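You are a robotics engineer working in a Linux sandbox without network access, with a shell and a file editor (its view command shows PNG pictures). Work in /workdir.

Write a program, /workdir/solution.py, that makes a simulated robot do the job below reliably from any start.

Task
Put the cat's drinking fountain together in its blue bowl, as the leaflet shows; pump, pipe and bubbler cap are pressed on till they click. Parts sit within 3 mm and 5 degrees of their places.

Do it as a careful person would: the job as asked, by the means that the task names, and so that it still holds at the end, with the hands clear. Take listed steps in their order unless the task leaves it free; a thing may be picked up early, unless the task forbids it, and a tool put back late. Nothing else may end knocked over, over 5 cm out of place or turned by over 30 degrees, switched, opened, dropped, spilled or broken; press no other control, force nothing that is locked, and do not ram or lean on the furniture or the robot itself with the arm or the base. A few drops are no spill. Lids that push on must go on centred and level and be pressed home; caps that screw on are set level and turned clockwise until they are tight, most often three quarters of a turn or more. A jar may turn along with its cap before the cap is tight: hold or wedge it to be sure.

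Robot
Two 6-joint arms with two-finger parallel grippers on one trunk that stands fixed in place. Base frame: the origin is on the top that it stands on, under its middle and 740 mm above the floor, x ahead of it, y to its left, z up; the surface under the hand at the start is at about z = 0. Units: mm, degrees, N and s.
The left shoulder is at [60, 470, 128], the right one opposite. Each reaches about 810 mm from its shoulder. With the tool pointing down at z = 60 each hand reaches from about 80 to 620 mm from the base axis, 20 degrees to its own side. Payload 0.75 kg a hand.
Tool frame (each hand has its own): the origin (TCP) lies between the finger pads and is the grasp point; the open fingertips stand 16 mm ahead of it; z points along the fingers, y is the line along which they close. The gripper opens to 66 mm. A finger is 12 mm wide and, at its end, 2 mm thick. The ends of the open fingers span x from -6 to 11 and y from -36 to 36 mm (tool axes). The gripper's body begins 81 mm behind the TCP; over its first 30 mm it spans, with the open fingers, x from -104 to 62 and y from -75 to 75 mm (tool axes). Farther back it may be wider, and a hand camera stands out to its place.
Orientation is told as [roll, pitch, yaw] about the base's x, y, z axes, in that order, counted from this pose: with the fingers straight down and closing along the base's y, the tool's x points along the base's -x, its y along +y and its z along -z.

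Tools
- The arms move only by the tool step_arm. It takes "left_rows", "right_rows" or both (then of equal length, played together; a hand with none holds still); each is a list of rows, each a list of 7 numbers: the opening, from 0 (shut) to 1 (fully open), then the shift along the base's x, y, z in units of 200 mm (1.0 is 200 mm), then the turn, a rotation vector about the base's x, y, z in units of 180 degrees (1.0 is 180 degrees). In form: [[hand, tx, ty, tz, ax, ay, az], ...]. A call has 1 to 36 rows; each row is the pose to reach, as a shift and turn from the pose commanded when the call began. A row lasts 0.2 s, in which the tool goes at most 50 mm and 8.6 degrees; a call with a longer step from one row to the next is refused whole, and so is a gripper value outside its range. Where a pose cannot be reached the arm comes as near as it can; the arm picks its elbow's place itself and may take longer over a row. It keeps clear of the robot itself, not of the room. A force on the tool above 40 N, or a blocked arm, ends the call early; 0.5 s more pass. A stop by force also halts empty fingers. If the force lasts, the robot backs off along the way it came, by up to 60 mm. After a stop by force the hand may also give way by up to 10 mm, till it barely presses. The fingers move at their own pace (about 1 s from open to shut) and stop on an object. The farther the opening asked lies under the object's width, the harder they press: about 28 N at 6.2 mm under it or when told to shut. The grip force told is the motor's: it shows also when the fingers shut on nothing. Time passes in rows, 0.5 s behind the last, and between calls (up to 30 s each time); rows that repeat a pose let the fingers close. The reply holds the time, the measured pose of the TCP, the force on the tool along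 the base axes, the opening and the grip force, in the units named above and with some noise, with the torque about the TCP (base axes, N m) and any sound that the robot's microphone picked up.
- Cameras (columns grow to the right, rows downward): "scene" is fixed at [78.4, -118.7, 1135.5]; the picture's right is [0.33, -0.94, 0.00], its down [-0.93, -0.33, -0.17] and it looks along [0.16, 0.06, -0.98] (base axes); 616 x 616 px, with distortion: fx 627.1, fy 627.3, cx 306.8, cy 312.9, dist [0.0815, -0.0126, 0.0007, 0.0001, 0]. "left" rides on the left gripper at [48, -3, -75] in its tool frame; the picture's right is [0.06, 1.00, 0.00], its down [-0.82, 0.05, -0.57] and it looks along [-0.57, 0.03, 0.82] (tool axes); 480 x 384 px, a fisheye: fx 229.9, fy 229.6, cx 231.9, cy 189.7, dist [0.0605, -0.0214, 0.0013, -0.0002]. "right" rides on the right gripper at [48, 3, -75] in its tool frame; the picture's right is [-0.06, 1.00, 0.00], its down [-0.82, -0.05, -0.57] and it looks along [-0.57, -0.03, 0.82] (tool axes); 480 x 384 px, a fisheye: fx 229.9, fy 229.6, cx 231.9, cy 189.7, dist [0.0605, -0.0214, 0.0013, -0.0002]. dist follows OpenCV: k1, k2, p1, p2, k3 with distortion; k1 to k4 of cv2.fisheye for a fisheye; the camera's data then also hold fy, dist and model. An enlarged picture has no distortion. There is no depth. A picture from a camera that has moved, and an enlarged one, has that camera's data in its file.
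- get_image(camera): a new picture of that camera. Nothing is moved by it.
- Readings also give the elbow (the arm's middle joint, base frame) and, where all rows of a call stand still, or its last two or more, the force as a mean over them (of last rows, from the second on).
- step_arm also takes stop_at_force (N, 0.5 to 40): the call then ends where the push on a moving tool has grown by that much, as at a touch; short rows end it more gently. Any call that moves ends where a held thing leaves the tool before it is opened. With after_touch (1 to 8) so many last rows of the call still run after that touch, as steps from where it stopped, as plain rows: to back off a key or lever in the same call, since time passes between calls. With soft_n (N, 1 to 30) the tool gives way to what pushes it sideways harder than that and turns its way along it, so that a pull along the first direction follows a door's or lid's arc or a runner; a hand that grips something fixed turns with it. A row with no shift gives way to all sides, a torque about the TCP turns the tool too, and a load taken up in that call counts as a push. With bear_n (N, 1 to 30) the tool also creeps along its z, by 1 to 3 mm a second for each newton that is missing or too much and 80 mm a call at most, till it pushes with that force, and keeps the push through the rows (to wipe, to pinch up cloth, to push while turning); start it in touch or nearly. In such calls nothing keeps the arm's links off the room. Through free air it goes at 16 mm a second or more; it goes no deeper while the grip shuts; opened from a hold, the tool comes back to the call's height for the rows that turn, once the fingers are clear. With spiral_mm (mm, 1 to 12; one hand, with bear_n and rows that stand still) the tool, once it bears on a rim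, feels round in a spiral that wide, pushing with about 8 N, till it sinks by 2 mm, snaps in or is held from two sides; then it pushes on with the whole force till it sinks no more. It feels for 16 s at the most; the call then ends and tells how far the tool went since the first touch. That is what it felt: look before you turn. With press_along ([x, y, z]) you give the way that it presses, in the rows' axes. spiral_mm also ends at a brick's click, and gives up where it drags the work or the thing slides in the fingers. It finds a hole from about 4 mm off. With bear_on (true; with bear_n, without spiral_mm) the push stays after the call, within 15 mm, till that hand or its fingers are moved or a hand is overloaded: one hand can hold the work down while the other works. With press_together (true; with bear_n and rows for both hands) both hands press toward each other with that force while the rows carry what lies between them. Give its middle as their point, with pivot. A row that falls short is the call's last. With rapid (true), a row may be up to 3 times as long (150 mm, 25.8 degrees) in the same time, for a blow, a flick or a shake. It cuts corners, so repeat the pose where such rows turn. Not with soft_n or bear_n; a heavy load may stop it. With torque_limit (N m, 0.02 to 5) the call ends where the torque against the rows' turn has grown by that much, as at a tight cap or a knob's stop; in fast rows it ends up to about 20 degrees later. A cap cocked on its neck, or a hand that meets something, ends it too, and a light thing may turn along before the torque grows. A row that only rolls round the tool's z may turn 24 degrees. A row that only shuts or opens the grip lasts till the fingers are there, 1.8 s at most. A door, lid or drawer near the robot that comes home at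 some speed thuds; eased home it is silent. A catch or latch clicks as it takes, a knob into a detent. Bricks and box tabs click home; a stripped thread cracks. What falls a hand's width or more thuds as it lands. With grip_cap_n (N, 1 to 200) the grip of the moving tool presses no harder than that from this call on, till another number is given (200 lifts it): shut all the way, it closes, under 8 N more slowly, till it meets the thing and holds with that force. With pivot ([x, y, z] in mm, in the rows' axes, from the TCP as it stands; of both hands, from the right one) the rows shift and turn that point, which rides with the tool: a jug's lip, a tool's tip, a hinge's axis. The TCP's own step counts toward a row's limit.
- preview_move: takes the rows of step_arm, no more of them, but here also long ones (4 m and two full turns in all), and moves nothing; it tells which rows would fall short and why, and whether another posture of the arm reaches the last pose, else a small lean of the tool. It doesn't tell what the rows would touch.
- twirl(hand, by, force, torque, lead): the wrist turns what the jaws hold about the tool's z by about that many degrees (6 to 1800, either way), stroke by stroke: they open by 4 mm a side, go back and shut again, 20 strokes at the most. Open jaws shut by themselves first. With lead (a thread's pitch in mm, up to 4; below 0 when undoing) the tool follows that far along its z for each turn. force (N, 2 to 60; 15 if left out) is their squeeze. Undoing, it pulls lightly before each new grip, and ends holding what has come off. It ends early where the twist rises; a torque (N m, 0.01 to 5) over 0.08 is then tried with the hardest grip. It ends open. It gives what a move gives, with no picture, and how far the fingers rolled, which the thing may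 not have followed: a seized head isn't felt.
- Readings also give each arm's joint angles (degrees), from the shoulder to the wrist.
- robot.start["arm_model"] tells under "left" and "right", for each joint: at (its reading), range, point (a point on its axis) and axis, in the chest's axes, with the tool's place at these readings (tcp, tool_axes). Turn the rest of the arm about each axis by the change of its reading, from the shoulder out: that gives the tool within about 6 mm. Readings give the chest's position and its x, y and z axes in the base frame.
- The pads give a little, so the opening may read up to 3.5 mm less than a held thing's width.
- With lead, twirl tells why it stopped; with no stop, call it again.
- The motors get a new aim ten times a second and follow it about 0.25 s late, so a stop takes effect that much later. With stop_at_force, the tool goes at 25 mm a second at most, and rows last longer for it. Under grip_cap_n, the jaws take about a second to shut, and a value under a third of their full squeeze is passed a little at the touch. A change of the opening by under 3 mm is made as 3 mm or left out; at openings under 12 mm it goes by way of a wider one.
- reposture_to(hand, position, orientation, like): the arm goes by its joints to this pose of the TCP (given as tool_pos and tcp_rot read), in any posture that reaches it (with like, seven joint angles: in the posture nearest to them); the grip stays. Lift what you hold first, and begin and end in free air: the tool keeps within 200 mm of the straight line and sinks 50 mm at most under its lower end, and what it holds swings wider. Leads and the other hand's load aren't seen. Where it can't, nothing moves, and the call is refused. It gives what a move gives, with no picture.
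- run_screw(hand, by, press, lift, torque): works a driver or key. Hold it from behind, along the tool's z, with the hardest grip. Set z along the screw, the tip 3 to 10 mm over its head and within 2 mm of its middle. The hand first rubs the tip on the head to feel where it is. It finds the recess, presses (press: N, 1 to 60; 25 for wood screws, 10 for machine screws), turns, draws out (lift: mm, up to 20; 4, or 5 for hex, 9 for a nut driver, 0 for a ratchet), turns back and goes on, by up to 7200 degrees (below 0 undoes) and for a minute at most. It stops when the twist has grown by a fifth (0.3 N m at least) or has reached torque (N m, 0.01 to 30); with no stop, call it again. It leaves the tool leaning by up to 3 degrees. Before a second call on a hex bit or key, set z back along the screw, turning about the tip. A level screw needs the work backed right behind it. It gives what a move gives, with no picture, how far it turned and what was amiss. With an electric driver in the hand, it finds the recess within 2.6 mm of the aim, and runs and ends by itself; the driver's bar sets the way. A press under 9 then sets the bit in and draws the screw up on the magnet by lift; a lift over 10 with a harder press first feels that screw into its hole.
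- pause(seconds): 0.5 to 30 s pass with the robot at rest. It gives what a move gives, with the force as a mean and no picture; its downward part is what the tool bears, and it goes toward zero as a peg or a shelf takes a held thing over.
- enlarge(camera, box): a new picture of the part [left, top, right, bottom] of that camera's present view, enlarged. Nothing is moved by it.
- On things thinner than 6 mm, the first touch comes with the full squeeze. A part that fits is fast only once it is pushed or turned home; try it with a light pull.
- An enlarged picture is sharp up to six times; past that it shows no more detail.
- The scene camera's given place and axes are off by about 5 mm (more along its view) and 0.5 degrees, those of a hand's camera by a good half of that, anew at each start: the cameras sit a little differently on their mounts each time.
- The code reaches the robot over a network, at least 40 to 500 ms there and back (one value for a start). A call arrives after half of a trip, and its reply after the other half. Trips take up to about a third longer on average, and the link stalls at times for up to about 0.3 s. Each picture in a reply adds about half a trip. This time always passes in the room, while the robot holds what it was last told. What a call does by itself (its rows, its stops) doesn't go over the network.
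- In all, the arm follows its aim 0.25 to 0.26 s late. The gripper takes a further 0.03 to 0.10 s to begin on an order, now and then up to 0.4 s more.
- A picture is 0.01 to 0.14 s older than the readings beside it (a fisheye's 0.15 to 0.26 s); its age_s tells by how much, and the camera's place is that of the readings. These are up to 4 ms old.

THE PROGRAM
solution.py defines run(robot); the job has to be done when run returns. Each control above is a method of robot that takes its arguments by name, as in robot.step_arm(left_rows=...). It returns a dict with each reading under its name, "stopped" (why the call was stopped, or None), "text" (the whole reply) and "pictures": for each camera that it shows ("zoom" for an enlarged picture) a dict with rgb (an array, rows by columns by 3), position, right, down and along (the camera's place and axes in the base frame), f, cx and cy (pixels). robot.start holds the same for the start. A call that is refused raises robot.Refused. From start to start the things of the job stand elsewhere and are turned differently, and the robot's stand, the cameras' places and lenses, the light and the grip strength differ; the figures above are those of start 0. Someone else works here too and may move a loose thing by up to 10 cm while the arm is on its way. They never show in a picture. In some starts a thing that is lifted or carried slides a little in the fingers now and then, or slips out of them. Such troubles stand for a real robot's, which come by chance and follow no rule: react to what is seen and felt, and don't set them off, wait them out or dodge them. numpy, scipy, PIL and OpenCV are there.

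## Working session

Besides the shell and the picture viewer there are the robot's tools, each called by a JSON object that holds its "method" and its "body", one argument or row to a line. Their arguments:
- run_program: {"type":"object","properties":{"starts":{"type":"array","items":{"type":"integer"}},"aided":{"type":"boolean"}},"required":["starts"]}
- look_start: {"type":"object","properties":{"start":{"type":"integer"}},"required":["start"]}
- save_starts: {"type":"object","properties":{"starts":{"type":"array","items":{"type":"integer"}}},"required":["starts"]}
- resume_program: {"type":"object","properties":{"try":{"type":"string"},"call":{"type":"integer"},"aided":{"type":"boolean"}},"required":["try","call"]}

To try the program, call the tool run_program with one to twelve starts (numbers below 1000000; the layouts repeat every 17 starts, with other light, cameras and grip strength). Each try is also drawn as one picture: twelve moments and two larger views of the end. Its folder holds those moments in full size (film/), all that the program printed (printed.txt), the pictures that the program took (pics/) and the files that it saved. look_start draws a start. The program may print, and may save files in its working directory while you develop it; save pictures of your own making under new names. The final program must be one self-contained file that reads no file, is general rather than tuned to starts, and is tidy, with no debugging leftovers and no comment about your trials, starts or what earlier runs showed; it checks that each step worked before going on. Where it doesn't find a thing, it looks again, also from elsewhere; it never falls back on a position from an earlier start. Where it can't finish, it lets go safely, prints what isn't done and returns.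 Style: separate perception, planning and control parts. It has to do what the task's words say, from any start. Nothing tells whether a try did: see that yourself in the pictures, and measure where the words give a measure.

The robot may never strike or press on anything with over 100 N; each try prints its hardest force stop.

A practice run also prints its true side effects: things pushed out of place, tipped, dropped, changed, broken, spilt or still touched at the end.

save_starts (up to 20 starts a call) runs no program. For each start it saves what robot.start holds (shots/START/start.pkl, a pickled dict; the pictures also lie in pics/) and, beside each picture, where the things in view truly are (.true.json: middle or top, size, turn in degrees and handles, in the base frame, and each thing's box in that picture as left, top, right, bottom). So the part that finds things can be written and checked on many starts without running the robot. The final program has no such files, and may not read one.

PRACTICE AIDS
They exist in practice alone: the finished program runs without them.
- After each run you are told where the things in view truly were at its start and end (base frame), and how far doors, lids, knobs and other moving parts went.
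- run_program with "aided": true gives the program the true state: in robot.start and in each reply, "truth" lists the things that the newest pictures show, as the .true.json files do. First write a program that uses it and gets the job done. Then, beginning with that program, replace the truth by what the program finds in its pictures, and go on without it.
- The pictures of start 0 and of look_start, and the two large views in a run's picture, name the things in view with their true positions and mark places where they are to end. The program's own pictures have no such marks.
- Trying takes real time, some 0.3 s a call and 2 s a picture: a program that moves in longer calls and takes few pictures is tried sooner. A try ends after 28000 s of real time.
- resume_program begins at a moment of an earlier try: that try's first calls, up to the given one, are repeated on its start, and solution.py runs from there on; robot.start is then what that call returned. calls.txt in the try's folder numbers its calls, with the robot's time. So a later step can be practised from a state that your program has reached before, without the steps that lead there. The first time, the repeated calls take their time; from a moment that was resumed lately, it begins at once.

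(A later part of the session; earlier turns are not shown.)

```bash
cd /workdir; cat src/a_geometry.py src/b_shapes.py src/c_edges.py
```

```text
"""Puts the cat's drinking fountain together in its bowl, in the order of the leaflet."""
import re
from collections import Counter
from itertools import chain, islice, product

import cv2
import numpy as np
from scipy import ndimage
from scipy.linalg import block_diag
from scipy.spatial.transform import Rotation

# ======================================================================================
# Geometry. Lengths are in mm, angles in degrees, poses are 4 x 4 matrices.
# ======================================================================================

UP = np.array([0.0, 0.0, 1.0])
TOOL_DOWN = np.diag([-1.0, 1.0, -1.0])


def unit(v):
    v = np.asarray(v, float)
    return v / (np.linalg.norm(v, axis=-1, keepdims=True) + 1e-12)


def rot_y(angle):
    c, s = np.cos(np.radians(angle)), np.sin(np.radians(angle))
    return np.array([[c, 0, s], [0, 1.0, 0], [-s, 0, c]])


def rot_z(angle):
    c, s = np.cos(np.radians(angle)), np.sin(np.radians(angle))
    return np.array([[c, -s, 0], [s, c, 0], [0, 0, 1.0]])


def rot_vec(vector):
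    return Rotation.from_rotvec(vector, degrees=True).as_matrix()


def vec_of(rotation):
    return Rotation.from_matrix(rotation).as_rotvec(degrees=True)


def angle_between(a, b):
    return float(np.degrees(np.arccos(np.clip(unit(a) @ unit(b), -1, 1))))


def rot_between(a, b):
    """The shortest turn that takes direction a to direction b."""
    return rot_vec(unit(np.cross(a, b) + [1e-12, 0, 0]) * angle_between(a, b))


def bearing(v):
    return float(np.degrees(np.arctan2(v[1], v[0])))


def pose(position=(0, 0, 0), rotation=np.eye(3)):
    matrix = np.eye(4)
    matrix[:3, :3], matrix[:3, 3] = rotation, position
    return matrix


def inverse(matrix):
    return pose(-matrix[:3, :3].T @ matrix[:3, 3], matrix[:3, :3].T)


def apply(matrix, points):
    return np.asarray(points, float) @ matrix[:3, :3].T + matrix[:3, 3]


def shifted(matrix, shift):
    return pose(matrix[:3, 3] + shift, matrix[:3, :3])


def spun(matrix, spin):
    """The pose turned about its own z."""
    return matrix @ pose(rotation=rot_z(spin))


def twist(six):
    """A small pose change from three shifts and a rotation vector."""
    return pose(six[:3], rot_vec(six[3:]))


def six_of(matrix):
    return np.r_[matrix[:3, 3], vec_of(matrix[:3, :3])]


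def nudged(matrix, six):
    """The pose shifted and turned about its own origin, in the base's axes."""
    return pose(matrix[:3, 3] + six[:3], rot_vec(six[3:]) @ matrix[:3, :3])


def difference(target, matrix):
    """The shift and turn, in the base's axes, that nudge the pose to the target."""
    return np.r_[target[:3, 3] - matrix[:3, 3], vec_of(target[:3, :3] @ matrix[:3, :3].T)]


def carried(lever):
    """Maps a body's small shift and turn at one point to those at the end of the lever."""
    matrix = np.eye(6)
    matrix[:3, 3:] = np.radians(np.cross(np.eye(3), lever)).T
    return matrix


def circle(radius, height, count, centre=(0, 0)):
    a = np.arange(count) * 2 * np.pi / count
    return np.stack([centre[0] + radius * np.cos(a), centre[1] + radius * np.sin(a),
                     np.full(count, float(height))], 1)


def tool_rotation(heading, lean):
    """Fingers down and leaning toward the heading; the hand camera looks that way too."""
    return rot_z(heading) @ rot_y(-lean) @ TOOL_DOWN


# ======================================================================================
# The parts: bodies of revolution, standing on z = 0 as they are to be fitted.
# ======================================================================================

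class Shape:
    """A cross-section of (radius, height, weight) corners, anticlockwise, and painted circles.

    The weight tells how well a corner shows where it does not lie on the outline.
    """

    def __init__(self, section, marks=(), fittings=()):
        section = np.array(section, float)
        self.start, self.end = section[:, :2], np.roll(section[:, :2], -1, 0)
        faces = (self.end - self.start)[:, ::-1] * [1, -1]
        self.edges = [(*corner, np.array([faces[i - 1], faces[i]])) for i, corner in enumerate(section) if corner[0]]
        self.edges += [(*mark, np.zeros((2, 2))) for mark in marks]
        self.fittings = fittings
        self.radius, self.height = section[:, 0].max(), section[:, 1].max()

    def outline(self, eye, spacing):
        """Points, tangents and weights along the edges and the outline seen from the eye."""
        points, tangents, weights = [], [], []
        for radius, height, weight, faces in self.edges:
            ring = circle(radius, height, int(np.clip(2 * np.pi * radius / spacing, 14, 150)))
            sight = np.stack([ring[:, :2] @ eye[:2] / radius - radius, eye[2] - ring[:, 2]], 1)
            weight = np.where((sight @ faces.T).prod(1) < 0, max(weight, 1.0), weight)
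            ring = ring[weight > 0]
            points.append(ring)
            tangents.append(unit(ring[:, [1, 0, 2]] * [-1, 1, 0]))
            weights.append(weight[weight > 0])
        reach, facing = np.hypot(eye[0], eye[1]) + 1e-9, np.arctan2(eye[1], eye[0])
        for (r0, z0), (r1, z1) in zip(self.start, self.end):
            if z1 - z0 < 2.6 or r0 == 0:
                continue
            cosine = (r0 + (r1 - r0) / (z1 - z0) * (eye[2] - z0)) / reach
            if abs(cosine) >= 1:
                continue
            count = max(1, int((z1 - z0) / spacing))
            t = (np.arange(count)[:, None] + 0.5) / count
            for a in facing + np.arccos(cosine) * np.array([1, -1]):
                foot = np.array([r0 * np.cos(a), r0 * np.sin(a), z0])
                span = np.array([r1 * np.cos(a), r1 * np.sin(a), z1]) - foot
                points.append(foot + t * span)
                tangents.append(np.tile(unit(span), (count, 1)))
                weights.append(np.ones(count))
        for shape, place in self.fittings:
            p, t, w = shape.outline(eye - place, spacing)
            points.append(p + place)
            tangents.append(t)
            weights.append(w)
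        return np.vstack(points), np.vstack(tangents), np.concatenate(weights)

    def hides(self, points, eye):
        """Which of the points this body hides from the eye."""
        ray = unit(eye - points)
        hidden = np.zeros(len(points), bool)
        middle = UP * self.height / 2 - points
        miss = np.linalg.norm(np.cross(middle, ray), axis=1)
        near = miss < np.hypot(self.radius, self.height / 2)
        p, d = points[near, None, :], ray[near, None, :]
        (r0, z0), (r1, z1) = self.start.T, self.end.T
        flat = z0 == z1
        slope = (r1 - r0) / np.where(flat, 1, z1 - z0)
        base, growth = r0 + slope * (p[..., 2] - z0), slope * d[..., 2]
        a = d[..., 0] ** 2 + d[..., 1] ** 2 - growth ** 2
        b = p[..., 0] * d[..., 0] + p[..., 1] * d[..., 1] - base * growth
        c = p[..., 0] ** 2 + p[..., 1] ** 2 - base ** 2
        limit = np.linalg.norm(eye - p, axis=-1)
        with np.errstate(all="ignore"):
            t = (z0 - p[..., 2]) / d[..., 2]
            r = np.hypot(p[..., 0] + t * d[..., 0], p[..., 1] + t * d[..., 1])
            hit = flat & (t > 0.3) & (t < limit) & ((r - r0) * (r - r1) < 0)
            root = np.sqrt(b * b - a * c)
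            for t in ((-b + root) / a, (-b - root) / a):
                z = p[..., 2] + t * d[..., 2]
                hit |= ~flat & (t > 0.3) & (t < limit) & ((z - z0) * (z - z1) < 0)
        hidden[near] = hit.any(1)
        for shape, place in self.fittings:
            hidden |= shape.hides(points - place, eye - place)
        return hidden

    def distance(self, points):
        """How far the points are outside the body; negative inside."""
        flat = np.stack([np.hypot(points[:, 0], points[:, 1]), points[:, 2]], 1)[:, None] - self.start
        side = self.end - self.start
        t = np.clip((flat * side).sum(2) / (side * side).sum(1), 0, 1)
        distance = np.linalg.norm(flat - t[..., None] * side, axis=2).min(1)
        level = (flat[..., 1] < 0) != (flat[..., 1] < side[:, 1])
        beyond = (flat[..., 0] * side[:, 1] - flat[..., 1] * side[:, 0]) * side[:, 1] < 0
        distance *= 1 - (level & beyond).sum(1) % 2 * 2
        for shape, place in self.fittings:
            distance = np.minimum(distance, shape.distance(points - place))
        return distance


POCKET_CIRCLE, TRAY_FLOOR = 47.0, 3.0
POCKET = Shape([(23.8, 3, 0.4), (23.8, 9, 1), (22.0, 9, 0.7), (20.8, 7.8, 0.2), (20.8, 3.3, 0.4)])
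POCKET_PLACES = circle(POCKET_CIRCLE, 0, 3)
SHAPES = {
    "bowl": Shape([(0, 0, 0), (80, 0, 0), (82.4, 4, 0), (87.4, 78, 0), (86.8, 80, 0), (83.7, 80, 0.4),
                   (81.6, 50, 0.7), (75.1, 50, 0.8), (74.1, 8, 0.5), (26.5, 8, 0.3), (26.5, 13.8, 1),
                   (23.9, 13.6, 0.8), (22.6, 12.2, 0), (22.6, 8, 0.1), (0, 8, 0)]),
    "pump": Shape([(0, 0, 0), (20.7, 0, 0), (22, 1.3, 1), (22, 32.4, 1), (20.5, 34, 0.5), (6, 34, 0.3),
                   (6, 46, 0.4), (4.8, 48, 0.4), (0, 48, 0)], marks=[(22.2, 12, 1), (22.2, 24, 1)]),
    "sleeve": Shape([(22.9, 1.5, 0.5), (24.2, 0, 0), (29.5, 0, 1), (29.5, 26, 1), (22.9, 26, 1)]),
    "pipe": Shape([(7.4, 0, 0.7), (12, 0, 1), (12, 6, 1), (9, 6, 0.5), (9, 88.1, 0.5), (7.8, 90, 0.6),
                   (6.2, 90, 1), (6.2, 1.2, 0)]),
    "tray": Shape([(9.7, 1.7, 0.7), (11.2, 0, 0), (78, 0, 0), (79.5, 1.4, 0.7), (79.5, 8, 1), (76.5, 8, 1),
                   (76.5, 3, 0.3), (15, 3, 0.5), (15, 24, 1), (9.7, 24, 1)],
                  fittings=[(POCKET, place) for place in POCKET_PLACES]),
    "pod": Shape([(0, 0, 0), (19, 0, 0), (20, 1, 1), (20, 16, 1), (19, 17, 0.4), (0, 17, 0)],
                 marks=[(16.5, 17.05, 1.5)]),
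    "dish": Shape([(9.7, 1.7, 0.7), (11.2, 0, 0), (78, 0, 0), (82, 5, 0), (89, 5, 0), (89, 8, 0.7), (78.3, 8, 1),
                   (75.5, 3, 0.5), (16, 3, 0.7), (16, 20, 1), (9.7, 20, 1.5)]),
    "ring": Shape([(9.4, 1.2, 0.5), (10.8, 0, 0), (14.8, 0, 0), (16, 1.2, 1), (16, 8.8, 0.1), (14.8, 10, 0.3),
                   (10.8, 10, 0.3), (9.4, 8.8, 0.5)]),
    "cup": Shape([(9.7, 1.6, 0.7), (11.2, 0, 0), (20, 0, 0), (21, 1.4, 0.3), (29, 10, 1), (29, 20, 1), (26, 20, 1),
                  (26, 10, 0.6), (20, 4, 0.6), (9.7, 4, 1)]),
    "cap": Shape([(9.3, 0, 0), (16, 0, 1), (16, 15, 0.2), (12.2, 20, 0), (7, 22.3, 0), (3.5, 23, 1.5),
                  (0, 23, 0), (0, 14, 0), (9.3, 14, 0)]),
}


# ======================================================================================
# Perception: pictures, and fitting known edges to them.
# ======================================================================================

FISHEYE_RADIUS = 258


class View:
    """A hand camera's picture, plain or enlarged, and the pose that is taken for its camera."""

    def __init__(self, picture):
        self.rgb = picture["rgb"].astype(np.float32)
        self.size = np.array(self.rgb.shape[1::-1])
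        self.focal = np.array([picture["f"], picture.get("fy", picture["f"])])
        self.centre = np.array([picture["cx"], picture["cy"]])
        self.fisheye, self.dist = picture.get("model") == "fisheye", picture.get("dist")
        u, _, vt = np.linalg.svd(np.array([picture["right"], picture["down"], picture["along"]]).T)
        self.pose = pose(picture["position"], u @ vt)
        self.clear = np.ones(self.rgb.shape[:2], np.uint8)
        if self.fisheye:
            self.clear[:] = 0
            cv2.circle(self.clear, tuple(int(c) for c in self.centre), FISHEYE_RADIUS, 1, -1)

    def bent(self, angle):
        """How far from the centre, in focal lengths, a ray at this angle to the axis shows."""
        if self.fisheye:
            angle = np.minimum(angle, 1.6)
            return angle * np.polyval([*self.dist[::-1], 1], angle ** 2)
        return np.tan(np.minimum(angle, 1.35))

    def pixels(self, points):
        """Where points, given in the camera's frame, show in the picture."""
        r = np.linalg.norm(points[..., :2], axis=-1, keepdims=True) + 1e-9
        return points[..., :2] / r * self.bent(np.arctan2(r, points[..., 2:])) * self.focal + self.centre

    def project(self, points):
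        return self.pixels(apply(inverse(self.pose), points))

    def ground(self, pixels, height):
        """Where the pixels' rays meet a level plane."""
        flat = (pixels - self.centre) / self.focal
        angles = np.linspace(0, 1.35, 400)
        angle = np.interp(np.linalg.norm(flat, axis=-1, keepdims=True), self.bent(angles), angles)
        rays = np.concatenate([unit(flat) * np.sin(angle), np.cos(angle)], -1) @ self.pose[:3, :3].T
        return self.pose[:3, 3] + rays * (height - self.pose[2, 3]) / np.minimum(rays[..., 2:], -1e-3)

    def shows(self, pixels):
        u, v = np.moveaxis(np.round(pixels).astype(int), -1, 0)
        inside = (u > 1) & (v > 1) & (u < self.size[0] - 2) & (v < self.size[1] - 2)
        return inside & (self.clear[np.where(inside, v, 0), np.where(inside, u, 0)] > 0)

    def cover(self, points):
        """The mask of the convex outline round the points."""
        mask = np.zeros_like(self.clear)
        cv2.fillConvexPoly(mask, cv2.convexHull(self.project(points).round().astype(np.int32)), 1)
        return mask > 0


def sample(image, pixels):
    """The image at the pixels, of any array shape, interpolated."""
    flat = pixels.reshape(-1, 2).astype(np.float32)
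    grid = np.vstack([flat, np.zeros((-len(flat) % 1024, 2), np.float32)]).reshape(-1, 1024, 2)
    values = cv2.remap(image, grid, None, cv2.INTER_LINEAR, borderMode=cv2.BORDER_REPLICATE)
    return values.reshape(len(grid) * 1024, -1)[:len(flat)].reshape(*pixels.shape[:-1], -1)


class Model:
    """Bodies that move as one: (shape, pose in the model) pairs."""

    def __init__(self, bodies):
        self.bodies = list(bodies)

    def corners(self, place):
        """Points round the model's outside, when it stands at the place."""
        return np.vstack([apply(place @ body, circle(radius, height, 16))
                          for shape, body in self.bodies for radius, height in shape.start])

    def hides(self, points, eye):
        hidden = np.zeros(len(points), bool)
        for shape, place in self.bodies:
            back = inverse(place)
            hidden |= shape.hides(apply(back, points), apply(back, eye))
        return hidden

    def outline(self, eye, focal):
        """The edges that can be seen from the eye, about every four pixels."""
        pieces = []
        for shape, place in self.bodies:
            local = apply(inverse(place), eye)
            points, tangents, weights = shape.outline(local, 4 * np.linalg.norm(local) / focal)
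            pieces.append((apply(place, points), tangents @ place[:3, :3].T, weights))
        points, tangents, weights = (np.concatenate(part) for part in zip(*pieces))
        seen = ~self.hides(points + 0.02 * unit(eye - points), eye)
        return points[seen], tangents[seen], weights[seen]


class Pinched(Model):
    """A soft part that is squeezed oval, by so much along a direction of its own."""

    def __init__(self, shape, direction, squeeze):
        super().__init__([(shape, pose())])
        across, strain = np.cross(UP, direction), squeeze / (2 * shape.radius)
        self.stretch = np.eye(3) + strain * (0.3 * np.outer(across, across) - np.outer(direction, direction))

    def outline(self, eye, focal):
        points, tangents, weights = super().outline(np.linalg.solve(self.stretch, eye), focal)
        return points @ self.stretch, unit(tangents @ self.stretch), weights


class EdgeProbe:
    """The picture's edges across each edge point of a model at a given pose."""

    STEP = 0.5

    def __init__(self, view, model, place, reach, screens=()):
        to_camera = inverse(view.pose) @ place
        eye = inverse(to_camera)[:3, 3]
        points, tangents, weights = model.outline(eye, view.focal[0])
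        keep = view.shows(view.pixels(apply(to_camera, points)))
        for screen, screen_place in screens:
            back = inverse(screen_place) @ place
            keep[keep] = ~screen.hides(apply(back, points[keep]), apply(back, eye))
        self.points, tangents, self.weights = points[keep], tangents[keep], weights[keep]
        self.count = len(self.points)
        if self.count < 8:
            self.count = 0
            return

        def image_of(p):
            return view.pixels(apply(to_camera, p))

        self.pixels = image_of(self.points)
        along = unit(image_of(self.points + 0.05 * tangents) - self.pixels)
        self.normals = along[:, ::-1] * [1, -1]
        moves = [np.tile(axis, (self.count, 1)) for axis in np.eye(3)]
        moves += [np.radians(np.cross(axis, self.points)) for axis in np.eye(3)]
        self.slopes = np.stack([((image_of(self.points + 0.01 * move) - self.pixels) * self.normals).sum(1) * 100
                                for move in moves], 1)
        self.offsets = np.arange(-reach, reach + 0.1, self.STEP)
        line = self.pixels[:, None] + self.offsets[:, None] * self.normals[:, None]
        colour = np.mean([sample(view.rgb, line + side * along[:, None]) for side in (-1.6, 0, 1.6)], 0)
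        change = np.linalg.norm(ndimage.gaussian_filter1d(colour, 1.3, axis=1, order=1), axis=2) / self.STEP
        change *= view.shows(line)
        left, middle, right = change[:, :-2], change[:, 1:-1], change[:, 2:]
        row, column = np.nonzero((middle > left) & (middle >= right) & (left > 0) & (right > 0))
        a, b, c = left[row, column], middle[row, column], right[row, column]
        contrast = b / (ndimage.uniform_filter1d(colour.mean(2), 7, axis=1)[row, column + 1] + 25)
        self.peaks = np.zeros(change.shape)
        self.places = np.tile(self.offsets, (self.count, 1))
        self.peaks[row, column + 1] = contrast ** 2 / (contrast ** 2 + 0.07 ** 2)
        self.places[row, column + 1] += self.STEP * 0.5 * (a - c) / (a - 2 * b + c)

    def attraction(self, width):
        """For each offset of each point: how well its best edge suits, and where that edge lies."""
        best, target = np.zeros(self.peaks.shape), np.zeros(self.peaks.shape)
        span = int(np.ceil(2.5 * width / self.STEP))
        peaks, places = (np.pad(table, ((0, 0), (span, span))) for table in (self.peaks, self.places))
        for start in range(2 * span + 1):
            window = slice(start, start + len(self.offsets))
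            suits = peaks[:, window] * np.exp(-0.5 * ((places[:, window] - self.offsets) / width) ** 2)
            better = suits > best
            best[better], target[better] = suits[better], places[:, window][better]
        return best, target

    def pull(self, tables, changes):
        index = np.round((changes @ self.slopes.T - self.offsets[0]) / self.STEP).astype(int)
        inside = (index >= 0) & (index < len(self.offsets))
        rows, index = np.arange(self.count), np.where(inside, index, 0)
        return tables[0][rows, index] * inside * self.weights, tables[1][rows, index]


class Fit:
    """A model's fitted pose, the edges' information and pull there, and the share of edges found."""

    def __init__(self, place, information, pull, support, count):
        self.pose, self.information, self.pull = place, information, pull
        self.support, self.count = support, count


EDGE_NOISE = 1.5


def fit_model(views, model, guess, spread, screens=(), tries=120):
    """Fits the model's pose to the edges in the views.

    spread is the doubt in the guess: a 6 x 6 covariance or six deviations, in the model's axes.
    screens are (model, pose) pairs that may hide it. Many starting poses are tried at once.
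    """
    spread = np.asarray(spread, float)
    covariance = np.diag(spread ** 2) if spread.ndim == 1 else spread
    covariance = covariance + 1e-6 * np.eye(6)
    prior = np.linalg.inv(covariance)
    scatter = np.random.default_rng(0).multivariate_normal(np.zeros(6), covariance, tries)
    scatter[0] = 0
    place = guess
    for stage in range(3):
        probes = [EdgeProbe(view, model, place, 4, screens) for view in views]
        views_used = [view for view, probe in zip(views, probes) if probe.count]
        probes = [probe for probe in probes if probe.count]
        if not probes:
            return Fit(guess, np.zeros((6, 6)), np.zeros(6), 0.0, 0)
        changes, widths = np.zeros((1, 6)), (1.0, 0.7, 0.7)
        if stage < 2:
            changes = scatter
            doubt = max(np.percentile((scatter @ probe.slopes.T).std(0), 80) for probe in probes)
            if stage == 1:
                changes, doubt = scatter[:tries // 3] * min(1, 2.0 / (doubt + 1e-6)), min(doubt, 2.0)
            probes = [EdgeProbe(view, model, place, int(min(2.5 * doubt + 4, 60)), screens) for view in views_used]
            widths = np.geomspace(np.clip(doubt / 3, 1.0, 4.0), 0.8, 4)
        so_far = six_of(inverse(guess) @ place)
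        for width in widths:
            tables = [probe.attraction(width) for probe in probes]
            for _ in range(4):
                information, push = np.zeros((len(changes), 6, 6)), np.zeros((len(changes), 6))
                score = np.zeros(len(changes))
                for probe, table in zip(probes, tables):
                    weight, target = probe.pull(table, changes)
                    pairs = (probe.slopes[:, :, None] * probe.slopes[:, None, :]).reshape(-1, 36)
                    information += (weight @ pairs).reshape(-1, 6, 6) / EDGE_NOISE ** 2
                    push += (weight * target) @ probe.slopes / EDGE_NOISE ** 2
                    score += weight.sum(1)
                changes = np.linalg.solve(information + prior, (push - prior @ so_far)[..., None])[..., 0]
        total = changes + so_far
        best = np.argmax(score - 0.5 * ((total @ prior) * total).sum(1))
        place = place @ twist(changes[best])
    weight_sum = sum(probe.weights.sum() for probe in probes)
    return Fit(place, information[best], prior @ total[best], score[best] / weight_sum,
               sum(probe.count for probe in probes))
```

```bash
cd /workdir; cat src/d_hand.py src/e_world.py src/f_find.py
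```

```text
# ======================================================================================
# The robot's build: fingers, hand camera and the arm's kinematics.
# ======================================================================================

FULL_OPENING = 66.0
FINGERTIP = 16.0
PINCH_POINT = pose([2.5, 0, 14])
UPPER_ARM_BEND = 11.225
CAMERA_PLACE = np.array([48.0, 0.0, -75.0])
SIGHT_ANGLE = 14.0  # from the tool's axis to the middle of what the camera sees past the fingers


class Fingers:
    """The two fingers in the tool's frame, at a given opening."""

    EDGES = np.array([[(9.2, 0.8, 12.2), (16.1, 15.3, -21.9)],
                      [(1.1, -0.1, 16.2), (-3.1, 0.1, 15.0)],
                      [(-2.9, 0.15, 14.1), (-16.1, 3.8, -23.3)]])
    BLOCKS = ([(8.5, -0.3, 16.5), (8.5, 2, 16.5), (-3.5, -0.3, 16.5), (-3.5, 2, 16.5),
               (21, 6, -40), (21, 24, -40), (-32, 7.5, -58), (-32, 28, -58)],
              [(23, 6.5, -33), (23, 27, -33), (27, 7, -44), (27, 29, -44),
               (20, 7, -85), (20, 34, -85), (-32, 8, -60), (-32, 8, -85), (-32, 34, -85), (-32, 30, -58)])

    def __init__(self, gap):
        self.gap = gap

    def both(self, points):
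        one = np.asarray(points, float) + [0, self.gap / 2, 0]
        return one, one * [1, -1, 1]

    def outline(self, eye, focal):
        points, tangents = [], []
        for a, b in np.concatenate(self.both(self.EDGES)):
            count = int(np.linalg.norm(b - a) * 0.7) + 4
            points.append(np.linspace(a, b, count))
            tangents.append(np.tile(unit(b - a), (count, 1)))
        return np.vstack(points), np.vstack(tangents), np.ones(sum(map(len, points)))

    def blank(self, view, mount):
        """Marks the part of a hand camera's view that the gripper fills."""
        mask = np.zeros_like(view.clear)
        for block in self.BLOCKS:
            for corners in self.both(block):
                t = np.linspace(0, 1, 9)[:, None, None, None]
                points = apply(inverse(mount), (corners[:, None] * t + corners * (1 - t)).reshape(-1, 3))
                points = points[points[:, 2] > 0.35 * np.linalg.norm(points, axis=1)]
                cv2.fillConvexPoly(mask, cv2.convexHull(view.pixels(points).round().astype(np.int32)), 1)
        if view.fisheye:
            mask[-45:] = 1
        view.clear[cv2.dilate(mask, np.ones((5, 5), np.uint8)) > 0] = 0


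class Linkage:
    """One arm's kinematics. Joint angles are counted alike for both arms."""

    def __init__(self, model, chest):
        points = np.array(model["point"]) + chest
        self.shoulder = points[1]
        self.upper, self.fore = np.linalg.norm(points[3] - points[1]), np.linalg.norm(points[5] - points[3])
        self.hand = np.linalg.norm(model["tcp"] + chest - points[5])
        sense = np.sign(model["axis"][0][2])
        self.sense = np.array([sense, 1, 1, sense, 1, sense])
        self.limits = np.delete(np.array(model["range"], float), 2, 0)

    def frames(self, q):
        """The tool's pose, a point on each joint's axis, and the axes."""
        base = rot_z(q[0])
        elbow = self.shoulder + (base @ rot_y(q[1] + UPPER_ARM_BEND))[:, 2] * self.upper
        fore = base @ rot_y(q[1] + q[2])
        wrist = elbow + fore[:, 2] * self.fore
        rolled = fore @ rot_z(q[3])
        hand = rolled @ rot_y(q[4]) @ rot_z(q[5])
        return (pose(wrist + hand[:, 2] * self.hand, hand),
                np.array([self.shoulder, self.shoulder, elbow, wrist, wrist, wrist]),
                np.array([UP, base[:, 1], base[:, 1], fore[:, 2], rolled[:, 1], hand[:, 2]]))

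    def forward(self, q):
        return self.frames(q)[0]

    def jacobian(self, q):
        """The tool's shift (mm) and turn (degrees) for a degree of each joint."""
        tool, points, axes = self.frames(q)
        return np.vstack([np.radians(np.cross(axes, tool[:3, 3] - points)).T, axes.T])

    def solve(self, tool):
        """The elbow-up joint angles for a pose of the tool, or None beyond the arm's length."""
        wrist = tool[:3, 3] - tool[:3, 2] * self.hand - self.shoulder
        d = np.linalg.norm(wrist)
        if not 30 < d < self.upper + self.fore - 0.01:
            return None
        heading, slope = bearing(wrist), np.degrees(np.arctan2(np.hypot(wrist[0], wrist[1]), wrist[2]))
        inner = np.degrees(np.arccos((self.upper ** 2 + d * d - self.fore ** 2) / (2 * self.upper * d)))
        outer = np.degrees(np.arccos((self.fore ** 2 + d * d - self.upper ** 2) / (2 * self.fore * d)))
        m = (rot_z(heading) @ rot_y(slope + outer)).T @ tool[:3, :3]
        return np.array([heading, slope - inner - UPPER_ARM_BEND, inner + outer + UPPER_ARM_BEND,
                         bearing(m[:, 2]), angle_between(m[:, 2], UP), bearing([-m[2, 0], m[2, 1]])])

    def loads(self, q):
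        """The arm's own weight on each joint, in the hand's weight times a metre."""
        tool, points, axes = self.frames(q)
        masses = ((points[2], 0.39, 2), (points[3], 0.26, 3), (tool[:3, 3] - 100 * tool[:3, 2], 1.0, 6))
        return sum(mass * (np.cross(UP, place - points) * axes).sum(1) * (np.arange(6) < joints)
                   for place, mass, joints in masses) / 1000


# ======================================================================================
# Perception: where the things are, and how far the arms' readings are off.
# ======================================================================================

SIDES = ("left", "right")


def is_lying(place):
    return bool(abs(place[2, 2]) < 0.5)


class Thing:
    """A part, or an assembly of parts, at a pose in the base frame."""

    def __init__(self, kind, place, model=None):
        self.kind, self.pose = kind, place
        self.model = model or Model([(SHAPES[kind], pose())])

    @property
    def corners(self):
        return self.model.corners(self.pose)

    @property
    def has_pockets(self):
        shapes = [shape for shape, _ in self.model.bodies]
        return SHAPES["tray"] in shapes and SHAPES["dish"] not in shapes

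    def play(self, shift, turn):
        """Deviations for the thing sliding and turning on the table, as far as a turn would show."""
        return np.array([shift, shift, 0, 0, 0, turn * (self.has_pockets or is_lying(self.pose))])


class World:
    """One Kalman filter over the things' poses and both arms' reading errors.

    An arm's errors are offsets and sag in its joints, offsets of its stand and of its hand,
    and a small remainder that belongs to the present posture alone.
    """

    REMAINDER = np.array([0.4, 0.4, 0.5, 0.15, 0.15, 0.1])
    ARM_SPREAD = np.r_[REMAINDER, [1.5] * 6, [0.5, 0.5, 2.0, 2.0], [2.0, 2.0, 1.5, 0.3, 0.3], [1.0] * 3, [0.3] * 3]
    TABLE_PLAY = np.array([0, 0, 0.3, 0.2, 0.2, 0.01])

    def __init__(self, links):
        self.links, self.things = links, []
        count = len(self.ARM_SPREAD)
        self.span = {side: slice(i * count, (i + 1) * count) for i, side in enumerate(SIDES)}
        self.errors = {side: np.zeros(count) for side in SIDES}
        self.covariance = np.diag(np.tile(self.ARM_SPREAD, 2) ** 2)
        self.leaflet, self.blocked = None, {side: [] for side in SIDES}

    def effects(self, side, q):
        """The shift and turn of the tool for a unit of each of the arm's errors."""
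        link = self.links[side]
        tool, joints = link.forward(q), link.jacobian(q)
        return np.hstack([np.eye(6), joints, (joints * link.loads(q))[:, 1:5],
                          carried(tool[:3, 3] - link.shoulder)[:, :5], np.kron(np.eye(2), tool[:3, :3])])

    def tool(self, side, q):
        """Where the tool truly is at these joint readings."""
        return nudged(self.links[side].forward(q), self.effects(side, q) @ self.errors[side])

    def joints(self, side, tool):
        """The joint readings that truly bring the tool to a pose, or None."""
        q = self.links[side].solve(tool)
        for _ in range(2):
            if q is not None:
                q = self.links[side].solve(nudged(tool, -self.effects(side, q) @ self.errors[side]))
        return q

    def moved(self, side, change):
        """Lets go of the remainder as the posture changes."""
        keep = np.exp(-np.abs(change).max() / 25)
        index = np.arange(6) + self.span[side].start
        self.errors[side][:6] *= keep
        self.covariance[index] *= keep
        self.covariance[:, index] *= keep
        self.covariance[index, index] += (1 - keep ** 2) * self.REMAINDER ** 2

    def index(self, thing):
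        return np.arange(6) + 2 * len(self.ARM_SPREAD) + 6 * self.things.index(thing)

    def add(self, thing, spread, holder=None):
        """Takes in a thing; if its pose is reckoned from a holding arm, it shares that arm's errors."""
        rows = np.zeros((6, len(self.covariance)))
        if holder:
            lever = thing.pose[:3, 3] - holder.tool[:3, 3]
            rows[:, self.span[holder.side]] = carried(lever) @ self.effects(holder.side, holder.q)
        link = self.covariance @ rows.T
        self.covariance = np.block([[self.covariance, link], [link.T, rows @ link + np.diag(np.square(spread))]])
        self.things.append(thing)

    def add_resting(self, thing):
        """Takes in a thing that rests on the table, about at its pose."""
        self.add(thing, thing.play(4, 5) + self.TABLE_PLAY)

    def remove(self, thing):
        index = self.index(thing)
        self.covariance = np.delete(np.delete(self.covariance, index, 0), index, 1)
        self.things.remove(thing)

    def doubt(self, thing, spread):
        """Allows for the thing having moved by about this much."""
        index = self.index(thing)
        self.covariance[index, index] += np.square(spread)

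    def sensitivity(self, view, thing):
        """How the thing's pose, as seen in a hand's view and in its own axes, hangs on the state."""
        rows = np.zeros((6, len(self.covariance)))
        rows[:, self.index(thing)] = np.eye(6)
        lever = thing.pose[:3, 3] - view.tool[:3, 3]
        rows[:, self.span[view.side]] = -carried(lever) @ self.effects(view.side, view.q)
        return np.kron(np.eye(2), thing.pose[:3, :3].T) @ rows

    def expected_spread(self, view, thing):
        rows = self.sensitivity(view, thing)
        return rows @ self.covariance @ rows.T + fit_bias(view, thing.model, thing.pose)

    def update(self, view, thing, fit, gate=30.0):
        """Takes in a fit of the thing to the view, unless it is too unlikely."""
        rows = self.sensitivity(view, thing)
        spread = self.expected_spread(view, thing)
        damping = np.linalg.inv(np.eye(6) + fit.information @ spread)
        push = damping @ (fit.information @ six_of(inverse(thing.pose) @ fit.pose) + fit.pull)
        if push @ spread @ push > gate:
            return False
        link = self.covariance @ rows.T
        change = link @ push
        self.covariance -= link @ damping @ fit.information @ link.T
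        self.covariance = (self.covariance + self.covariance.T) / 2
        for side in SIDES:
            self.errors[side] += change[self.span[side]]
        for other in self.things:
            other.pose = nudged(other.pose, change[self.index(other)])
        self.place_view(view)
        return True

    def add_sighted(self, thing, view):
        """Takes in a thing that rests on the table, of which the view tells the direction alone."""
        self.add(thing, thing.play(60, 7) + self.TABLE_PLAY)
        ray = unit(apply(inverse(thing.pose), view.pose[:3, 3]))
        across = block_diag((np.eye(3) - np.outer(ray, ray)) / 3.0 ** 2, np.zeros((3, 3)))
        self.update(view, thing, Fit(thing.pose, across, np.zeros(6), 1.0, 0))

    def place_view(self, view):
        """Gives a hand camera's view the pose that suits the present estimate."""
        view.tool = self.tool(view.side, view.q)
        view.pose = view.tool @ view.mount


def fit_bias(view, model, place):
    """The covariance of what a fit gets wrong however many edges it finds: above all, the range."""
    ray = apply(inverse(place), view.pose[:3, 3])
    distance, radius = np.linalg.norm(ray), max(shape.radius for shape, _ in model.bodies)
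    blur = 0.1 + 0.25 * distance / view.focal[0]
    return block_diag(np.outer(ray, ray) * (blur / radius) ** 2 + np.eye(3) * blur ** 2,
                      np.eye(3) * np.degrees(blur / radius) ** 2)


# ======================================================================================
# Perception: finding the leaflet and the loose parts on the table.
# ======================================================================================

TABLE = ((-20.0, -620.0), (730.0, 620.0))
LEAFLET_WIDTH, LEAFLET_HEIGHT, LEAFLET_DEPTH, LEAFLET_LEAN = 420.0, 265.0, 193.0, 27.0
TRUNK = (((0, 0), 52, 45), ((0, 0), 38, 100), ((-20, 0), 42, 700))
ARM_STAND = ((105, 22), (70, 170))

# Blueness, greenness and lightness beside the table's wood, and how much each may vary.
COLOURS = {"bowl": ((0.85, 0.05, -0.4), (0.15, 0.05, 0.3)), "pump": ((0.47, -0.03, -0.75), (0.07, 0.05, 0.2)),
           "sleeve": ((0.95, -0.04, -0.5), (0.14, 0.04, 0.25)), "pipe": ((0.45, -0.04, 0.05), (0.06, 0.03, 0.22)),
           "tray": ((0.41, -0.03, 0.3), (0.06, 0.03, 0.22)), "pod": ((0.55, 0.18, -0.5), (0.08, 0.045, 0.25)),
           "dish": ((0.48, -0.03, 0.05), (0.06, 0.03, 0.3)), "ring": ((-0.45, -0.07, -0.35), (0.15, 0.05, 0.3)),
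           "cup": ((0.67, 0.01, -0.3), (0.12, 0.05, 0.28)), "cap": ((0.41, -0.03, 0.35), (0.06, 0.03, 0.22))}


def fixed_columns(world):
    """The trunk and the arms' stands, as (centre, radius, height)."""
    return [*TRUNK, *((link.shoulder[:2], *size) for link in world.links.values() for size in ARM_STAND)]


def sheet_points(across, up):
    """Points of the leaflet's leaning sheet; its origin is the middle of its front edge."""
    across, up = np.broadcast_arrays(np.asarray(across, float), np.asarray(up, float))
    return np.stack([up * np.tan(np.radians(LEAFLET_LEAN)), across, up], -1).reshape(-1, 3)


def grown(mask, pixels):
    return cv2.dilate(mask.astype(np.uint8), cv2.getStructuringElement(cv2.MORPH_ELLIPSE, (2 * pixels + 1,) * 2)) > 0


class Overview:
    """A wide view of the table, with its colours told apart from the wood."""

    def __init__(self, view):
        self.view = view
        ground = view.ground(np.indices(view.size[::-1])[::-1].transpose(1, 2, 0), 0)[..., :2]
        self.table = (view.clear > 0) & (ground > TABLE[0]).all(2) & (ground < TABLE[1]).all(2)
        colour = np.log(cv2.GaussianBlur(view.rgb, (0, 0), 0.7) + 10)
        blue = colour[..., 2] - colour[..., 0]
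        colour -= np.median(colour[self.table & (blue <= np.percentile(blue[self.table], 40))], 0)
        self.tints = colour @ np.array([[-1, -0.5, 1 / 3], [0, 1, 1 / 3], [1, -0.5, 1 / 3]])
        self.not_wood = np.abs(self.tints[..., 0] - 0.03) > 0.25

    def at(self, image, points):
        """The image's values where the points show, and 0 where they don't."""
        pixels = self.view.project(points)
        shown = self.view.shows(pixels)
        u, v = np.moveaxis(pixels.round().astype(int), -1, 0) * shown
        return image[v, u] * shown

    def open_table(self, world, things):
        """The mask of the table where neither the robot, the leaflet nor one of these things hides it."""
        hidden = np.zeros_like(self.table)
        for centre, radius, height in fixed_columns(world):
            hidden |= self.view.cover(np.vstack([circle(radius, z, 24, centre) for z in (0, min(height, 170))]))
        for thing in things:
            hidden |= self.view.cover(thing.corners)
        if world.leaflet is not None:
            sheet = sheet_points(np.linspace(-0.5, 0.5, 12)[:, None] * LEAFLET_WIDTH, np.linspace(0, LEAFLET_HEIGHT, 8))
            foot = sheet * [LEAFLET_DEPTH / sheet[:, 0].max(), 1, 0]
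            hidden |= grown(self.view.cover(apply(world.leaflet, np.vstack([sheet, foot]))), 2)
        return self.table & ~grown(hidden, 2)

    def blobs(self, free):
        """Masks of the patches that are not wood, the largest first."""
        patches = ndimage.binary_opening(ndimage.binary_closing(self.not_wood & free) & free, np.ones((2, 2)))
        labels, _ = ndimage.label(ndimage.binary_fill_holes(patches) & free)
        sizes = np.bincount(labels.ravel())[1:]
        return [labels == index + 1 for index in np.argsort(-sizes) if sizes[index] >= 60]

    def mismatch(self, blob, kind):
        """How far the blob's colour is from that of a kind of part, in squared deviations."""
        blue, green, light = self.tints[blob & self.not_wood].T
        mean, spread = COLOURS[kind]
        return (((np.array([np.median(blue), np.percentile(green, 85), np.median(light)]) - mean) / spread) ** 2).sum()

    def overlay(self, blob, free, model, stance):
        """Slides a part's silhouette over the blob: its best pose, and how well the two then overlap."""
        middle = model.corners(stance).mean(0)
        place = shifted(stance, self.view.ground(np.argwhere(blob).mean(0)[::-1], middle[2]) - middle)
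        votes = np.where(blob, 1.0, -1.0 * free).astype(np.float32)
        for _ in range(2):
            outline = self.view.cover(model.corners(place))
            if not outline.any():
                return place, 0.0
            window = ndimage.find_objects(outline.astype(int))[0]
            reach = int(np.sqrt(outline.sum()) / 2) + 2
            around = np.pad(votes, reach)[tuple(slice(part.start, part.stop + 2 * reach) for part in window)]
            scores = cv2.matchTemplate(around, outline[window].astype(np.float32), cv2.TM_CCORR)
            middle = model.corners(place).mean(0)
            pixel = self.view.project(middle) + cv2.minMaxLoc(scores)[3] - reach
            place = shifted(place, self.view.ground(pixel, middle[2]) - middle)
        corners = model.corners(place)
        outline = self.view.cover(corners)
        in_sight = min((outline & free).sum() / max(outline.sum(), 1), self.at(self.view.clear, corners).mean() + 0.15)
        return place, (outline & blob).sum() / (outline & free | blob).sum() * min(1, in_sight / 0.7)

    def guesses(self, blob, free, fountain):
        """The things, each at a pose, that the blob may be by its colour and outline."""
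        spots = self.view.ground(np.argwhere(blob)[:, ::-1], 10)[:, :2]
        heading = bearing(np.linalg.eigh(np.cov(spots.T))[1][:, 1])
        filled = len(fountain.bodies) > 1
        options = [Thing("bowl", pose(), fountain)] if filled else []
        options += [Thing(kind, stance) for kind in COLOURS for stance in stances(kind, heading)
                    if self.mismatch(blob, kind) < 14 and not (filled and kind == "bowl")]
        things = []
        for option in options:
            place, overlap = self.overlay(blob, free, option.model, option.pose)
            if overlap > 0.55:
                spins = range(0, 360 if option.kind == "bowl" else 120, 20) if option.has_pockets else [0]
                things += [Thing(option.kind, spun(place, spin), option.model) for spin in spins]
        return things


def lying(kind, heading):
    """The pose of a part that lies on its side, with its axis toward the heading."""
    shape = SHAPES[kind]
    slopes = np.arange(80, 100, 0.1)
    drops = np.array([(shape.start @ [np.sin(slope), -np.cos(slope)]).max() for slope in np.radians(slopes)])
    best = np.argmin(drops + np.cos(np.radians(slopes)) * shape.height / 2)
    return pose(UP * drops[best], rot_z(heading) @ rot_y(slopes[best]))


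def stances(kind, heading):
    """The poses in which a part may rest on the table, when its outline is longest toward the heading."""
    if kind == "pipe":
        return [lying(kind, heading), lying(kind, heading + 180), pose()]
    return [pose()]


def find_leaflet(overviews):
    """The leaflet's pose that best parts white paper from wood along its front and sides, or None."""
    half = LEAFLET_WIDTH / 2
    along, rising = np.linspace(-half + 8, half - 8, 15), np.linspace(8, 110, 6)
    sides = np.array([[-1], [1]])
    maps = [(overview, np.where(overview.not_wood, np.clip(overview.tints[..., 2] * 2 + 1.2, -1, 1), -1.0),
             np.where(overview.not_wood, -1.0, 1.0)) for overview in overviews]
    best, steps = np.array([480.0, 0.0, 0.0]), np.array([20.0, 20.0, 6.0])
    for counts, margin in (((12, 20, 7), 18), ((3, 3, 3), 9), ((3, 3, 3), 5), ((3, 3, 3), 4)):
        inside = np.vstack([sheet_points(along, margin), sheet_points(sides * (half - margin), rising)])
        outside = np.vstack([sheet_points(along, 0) - [margin, 0, 0], sheet_points(sides * (half + margin), rising)])
        options = best + steps * np.array(list(product(*(range(-count, count + 1) for count in counts))))
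        turns = Rotation.from_euler("z", options[:, 2:], degrees=True).as_matrix()
        scores = np.zeros((len(options), len(inside)))
        for overview, paper, wood in maps:
            on, off = (overview.at(image, points @ turns.transpose(0, 2, 1) + options[:, None] * [1, 1, 0])
                       for image, points in ((paper, inside), (wood, outside)))
            scores += np.where(on * off == 0, 0, np.minimum(on, off) + 0.5 * (on + off)) / 2
        scores = np.clip(scores, -2, 2).mean(1)
        best, steps = options[scores.argmax()], steps / 2.5
    return pose(best * [1, 1, 0], rot_z(best[2])) if scores.max() > 0.4 else None
```

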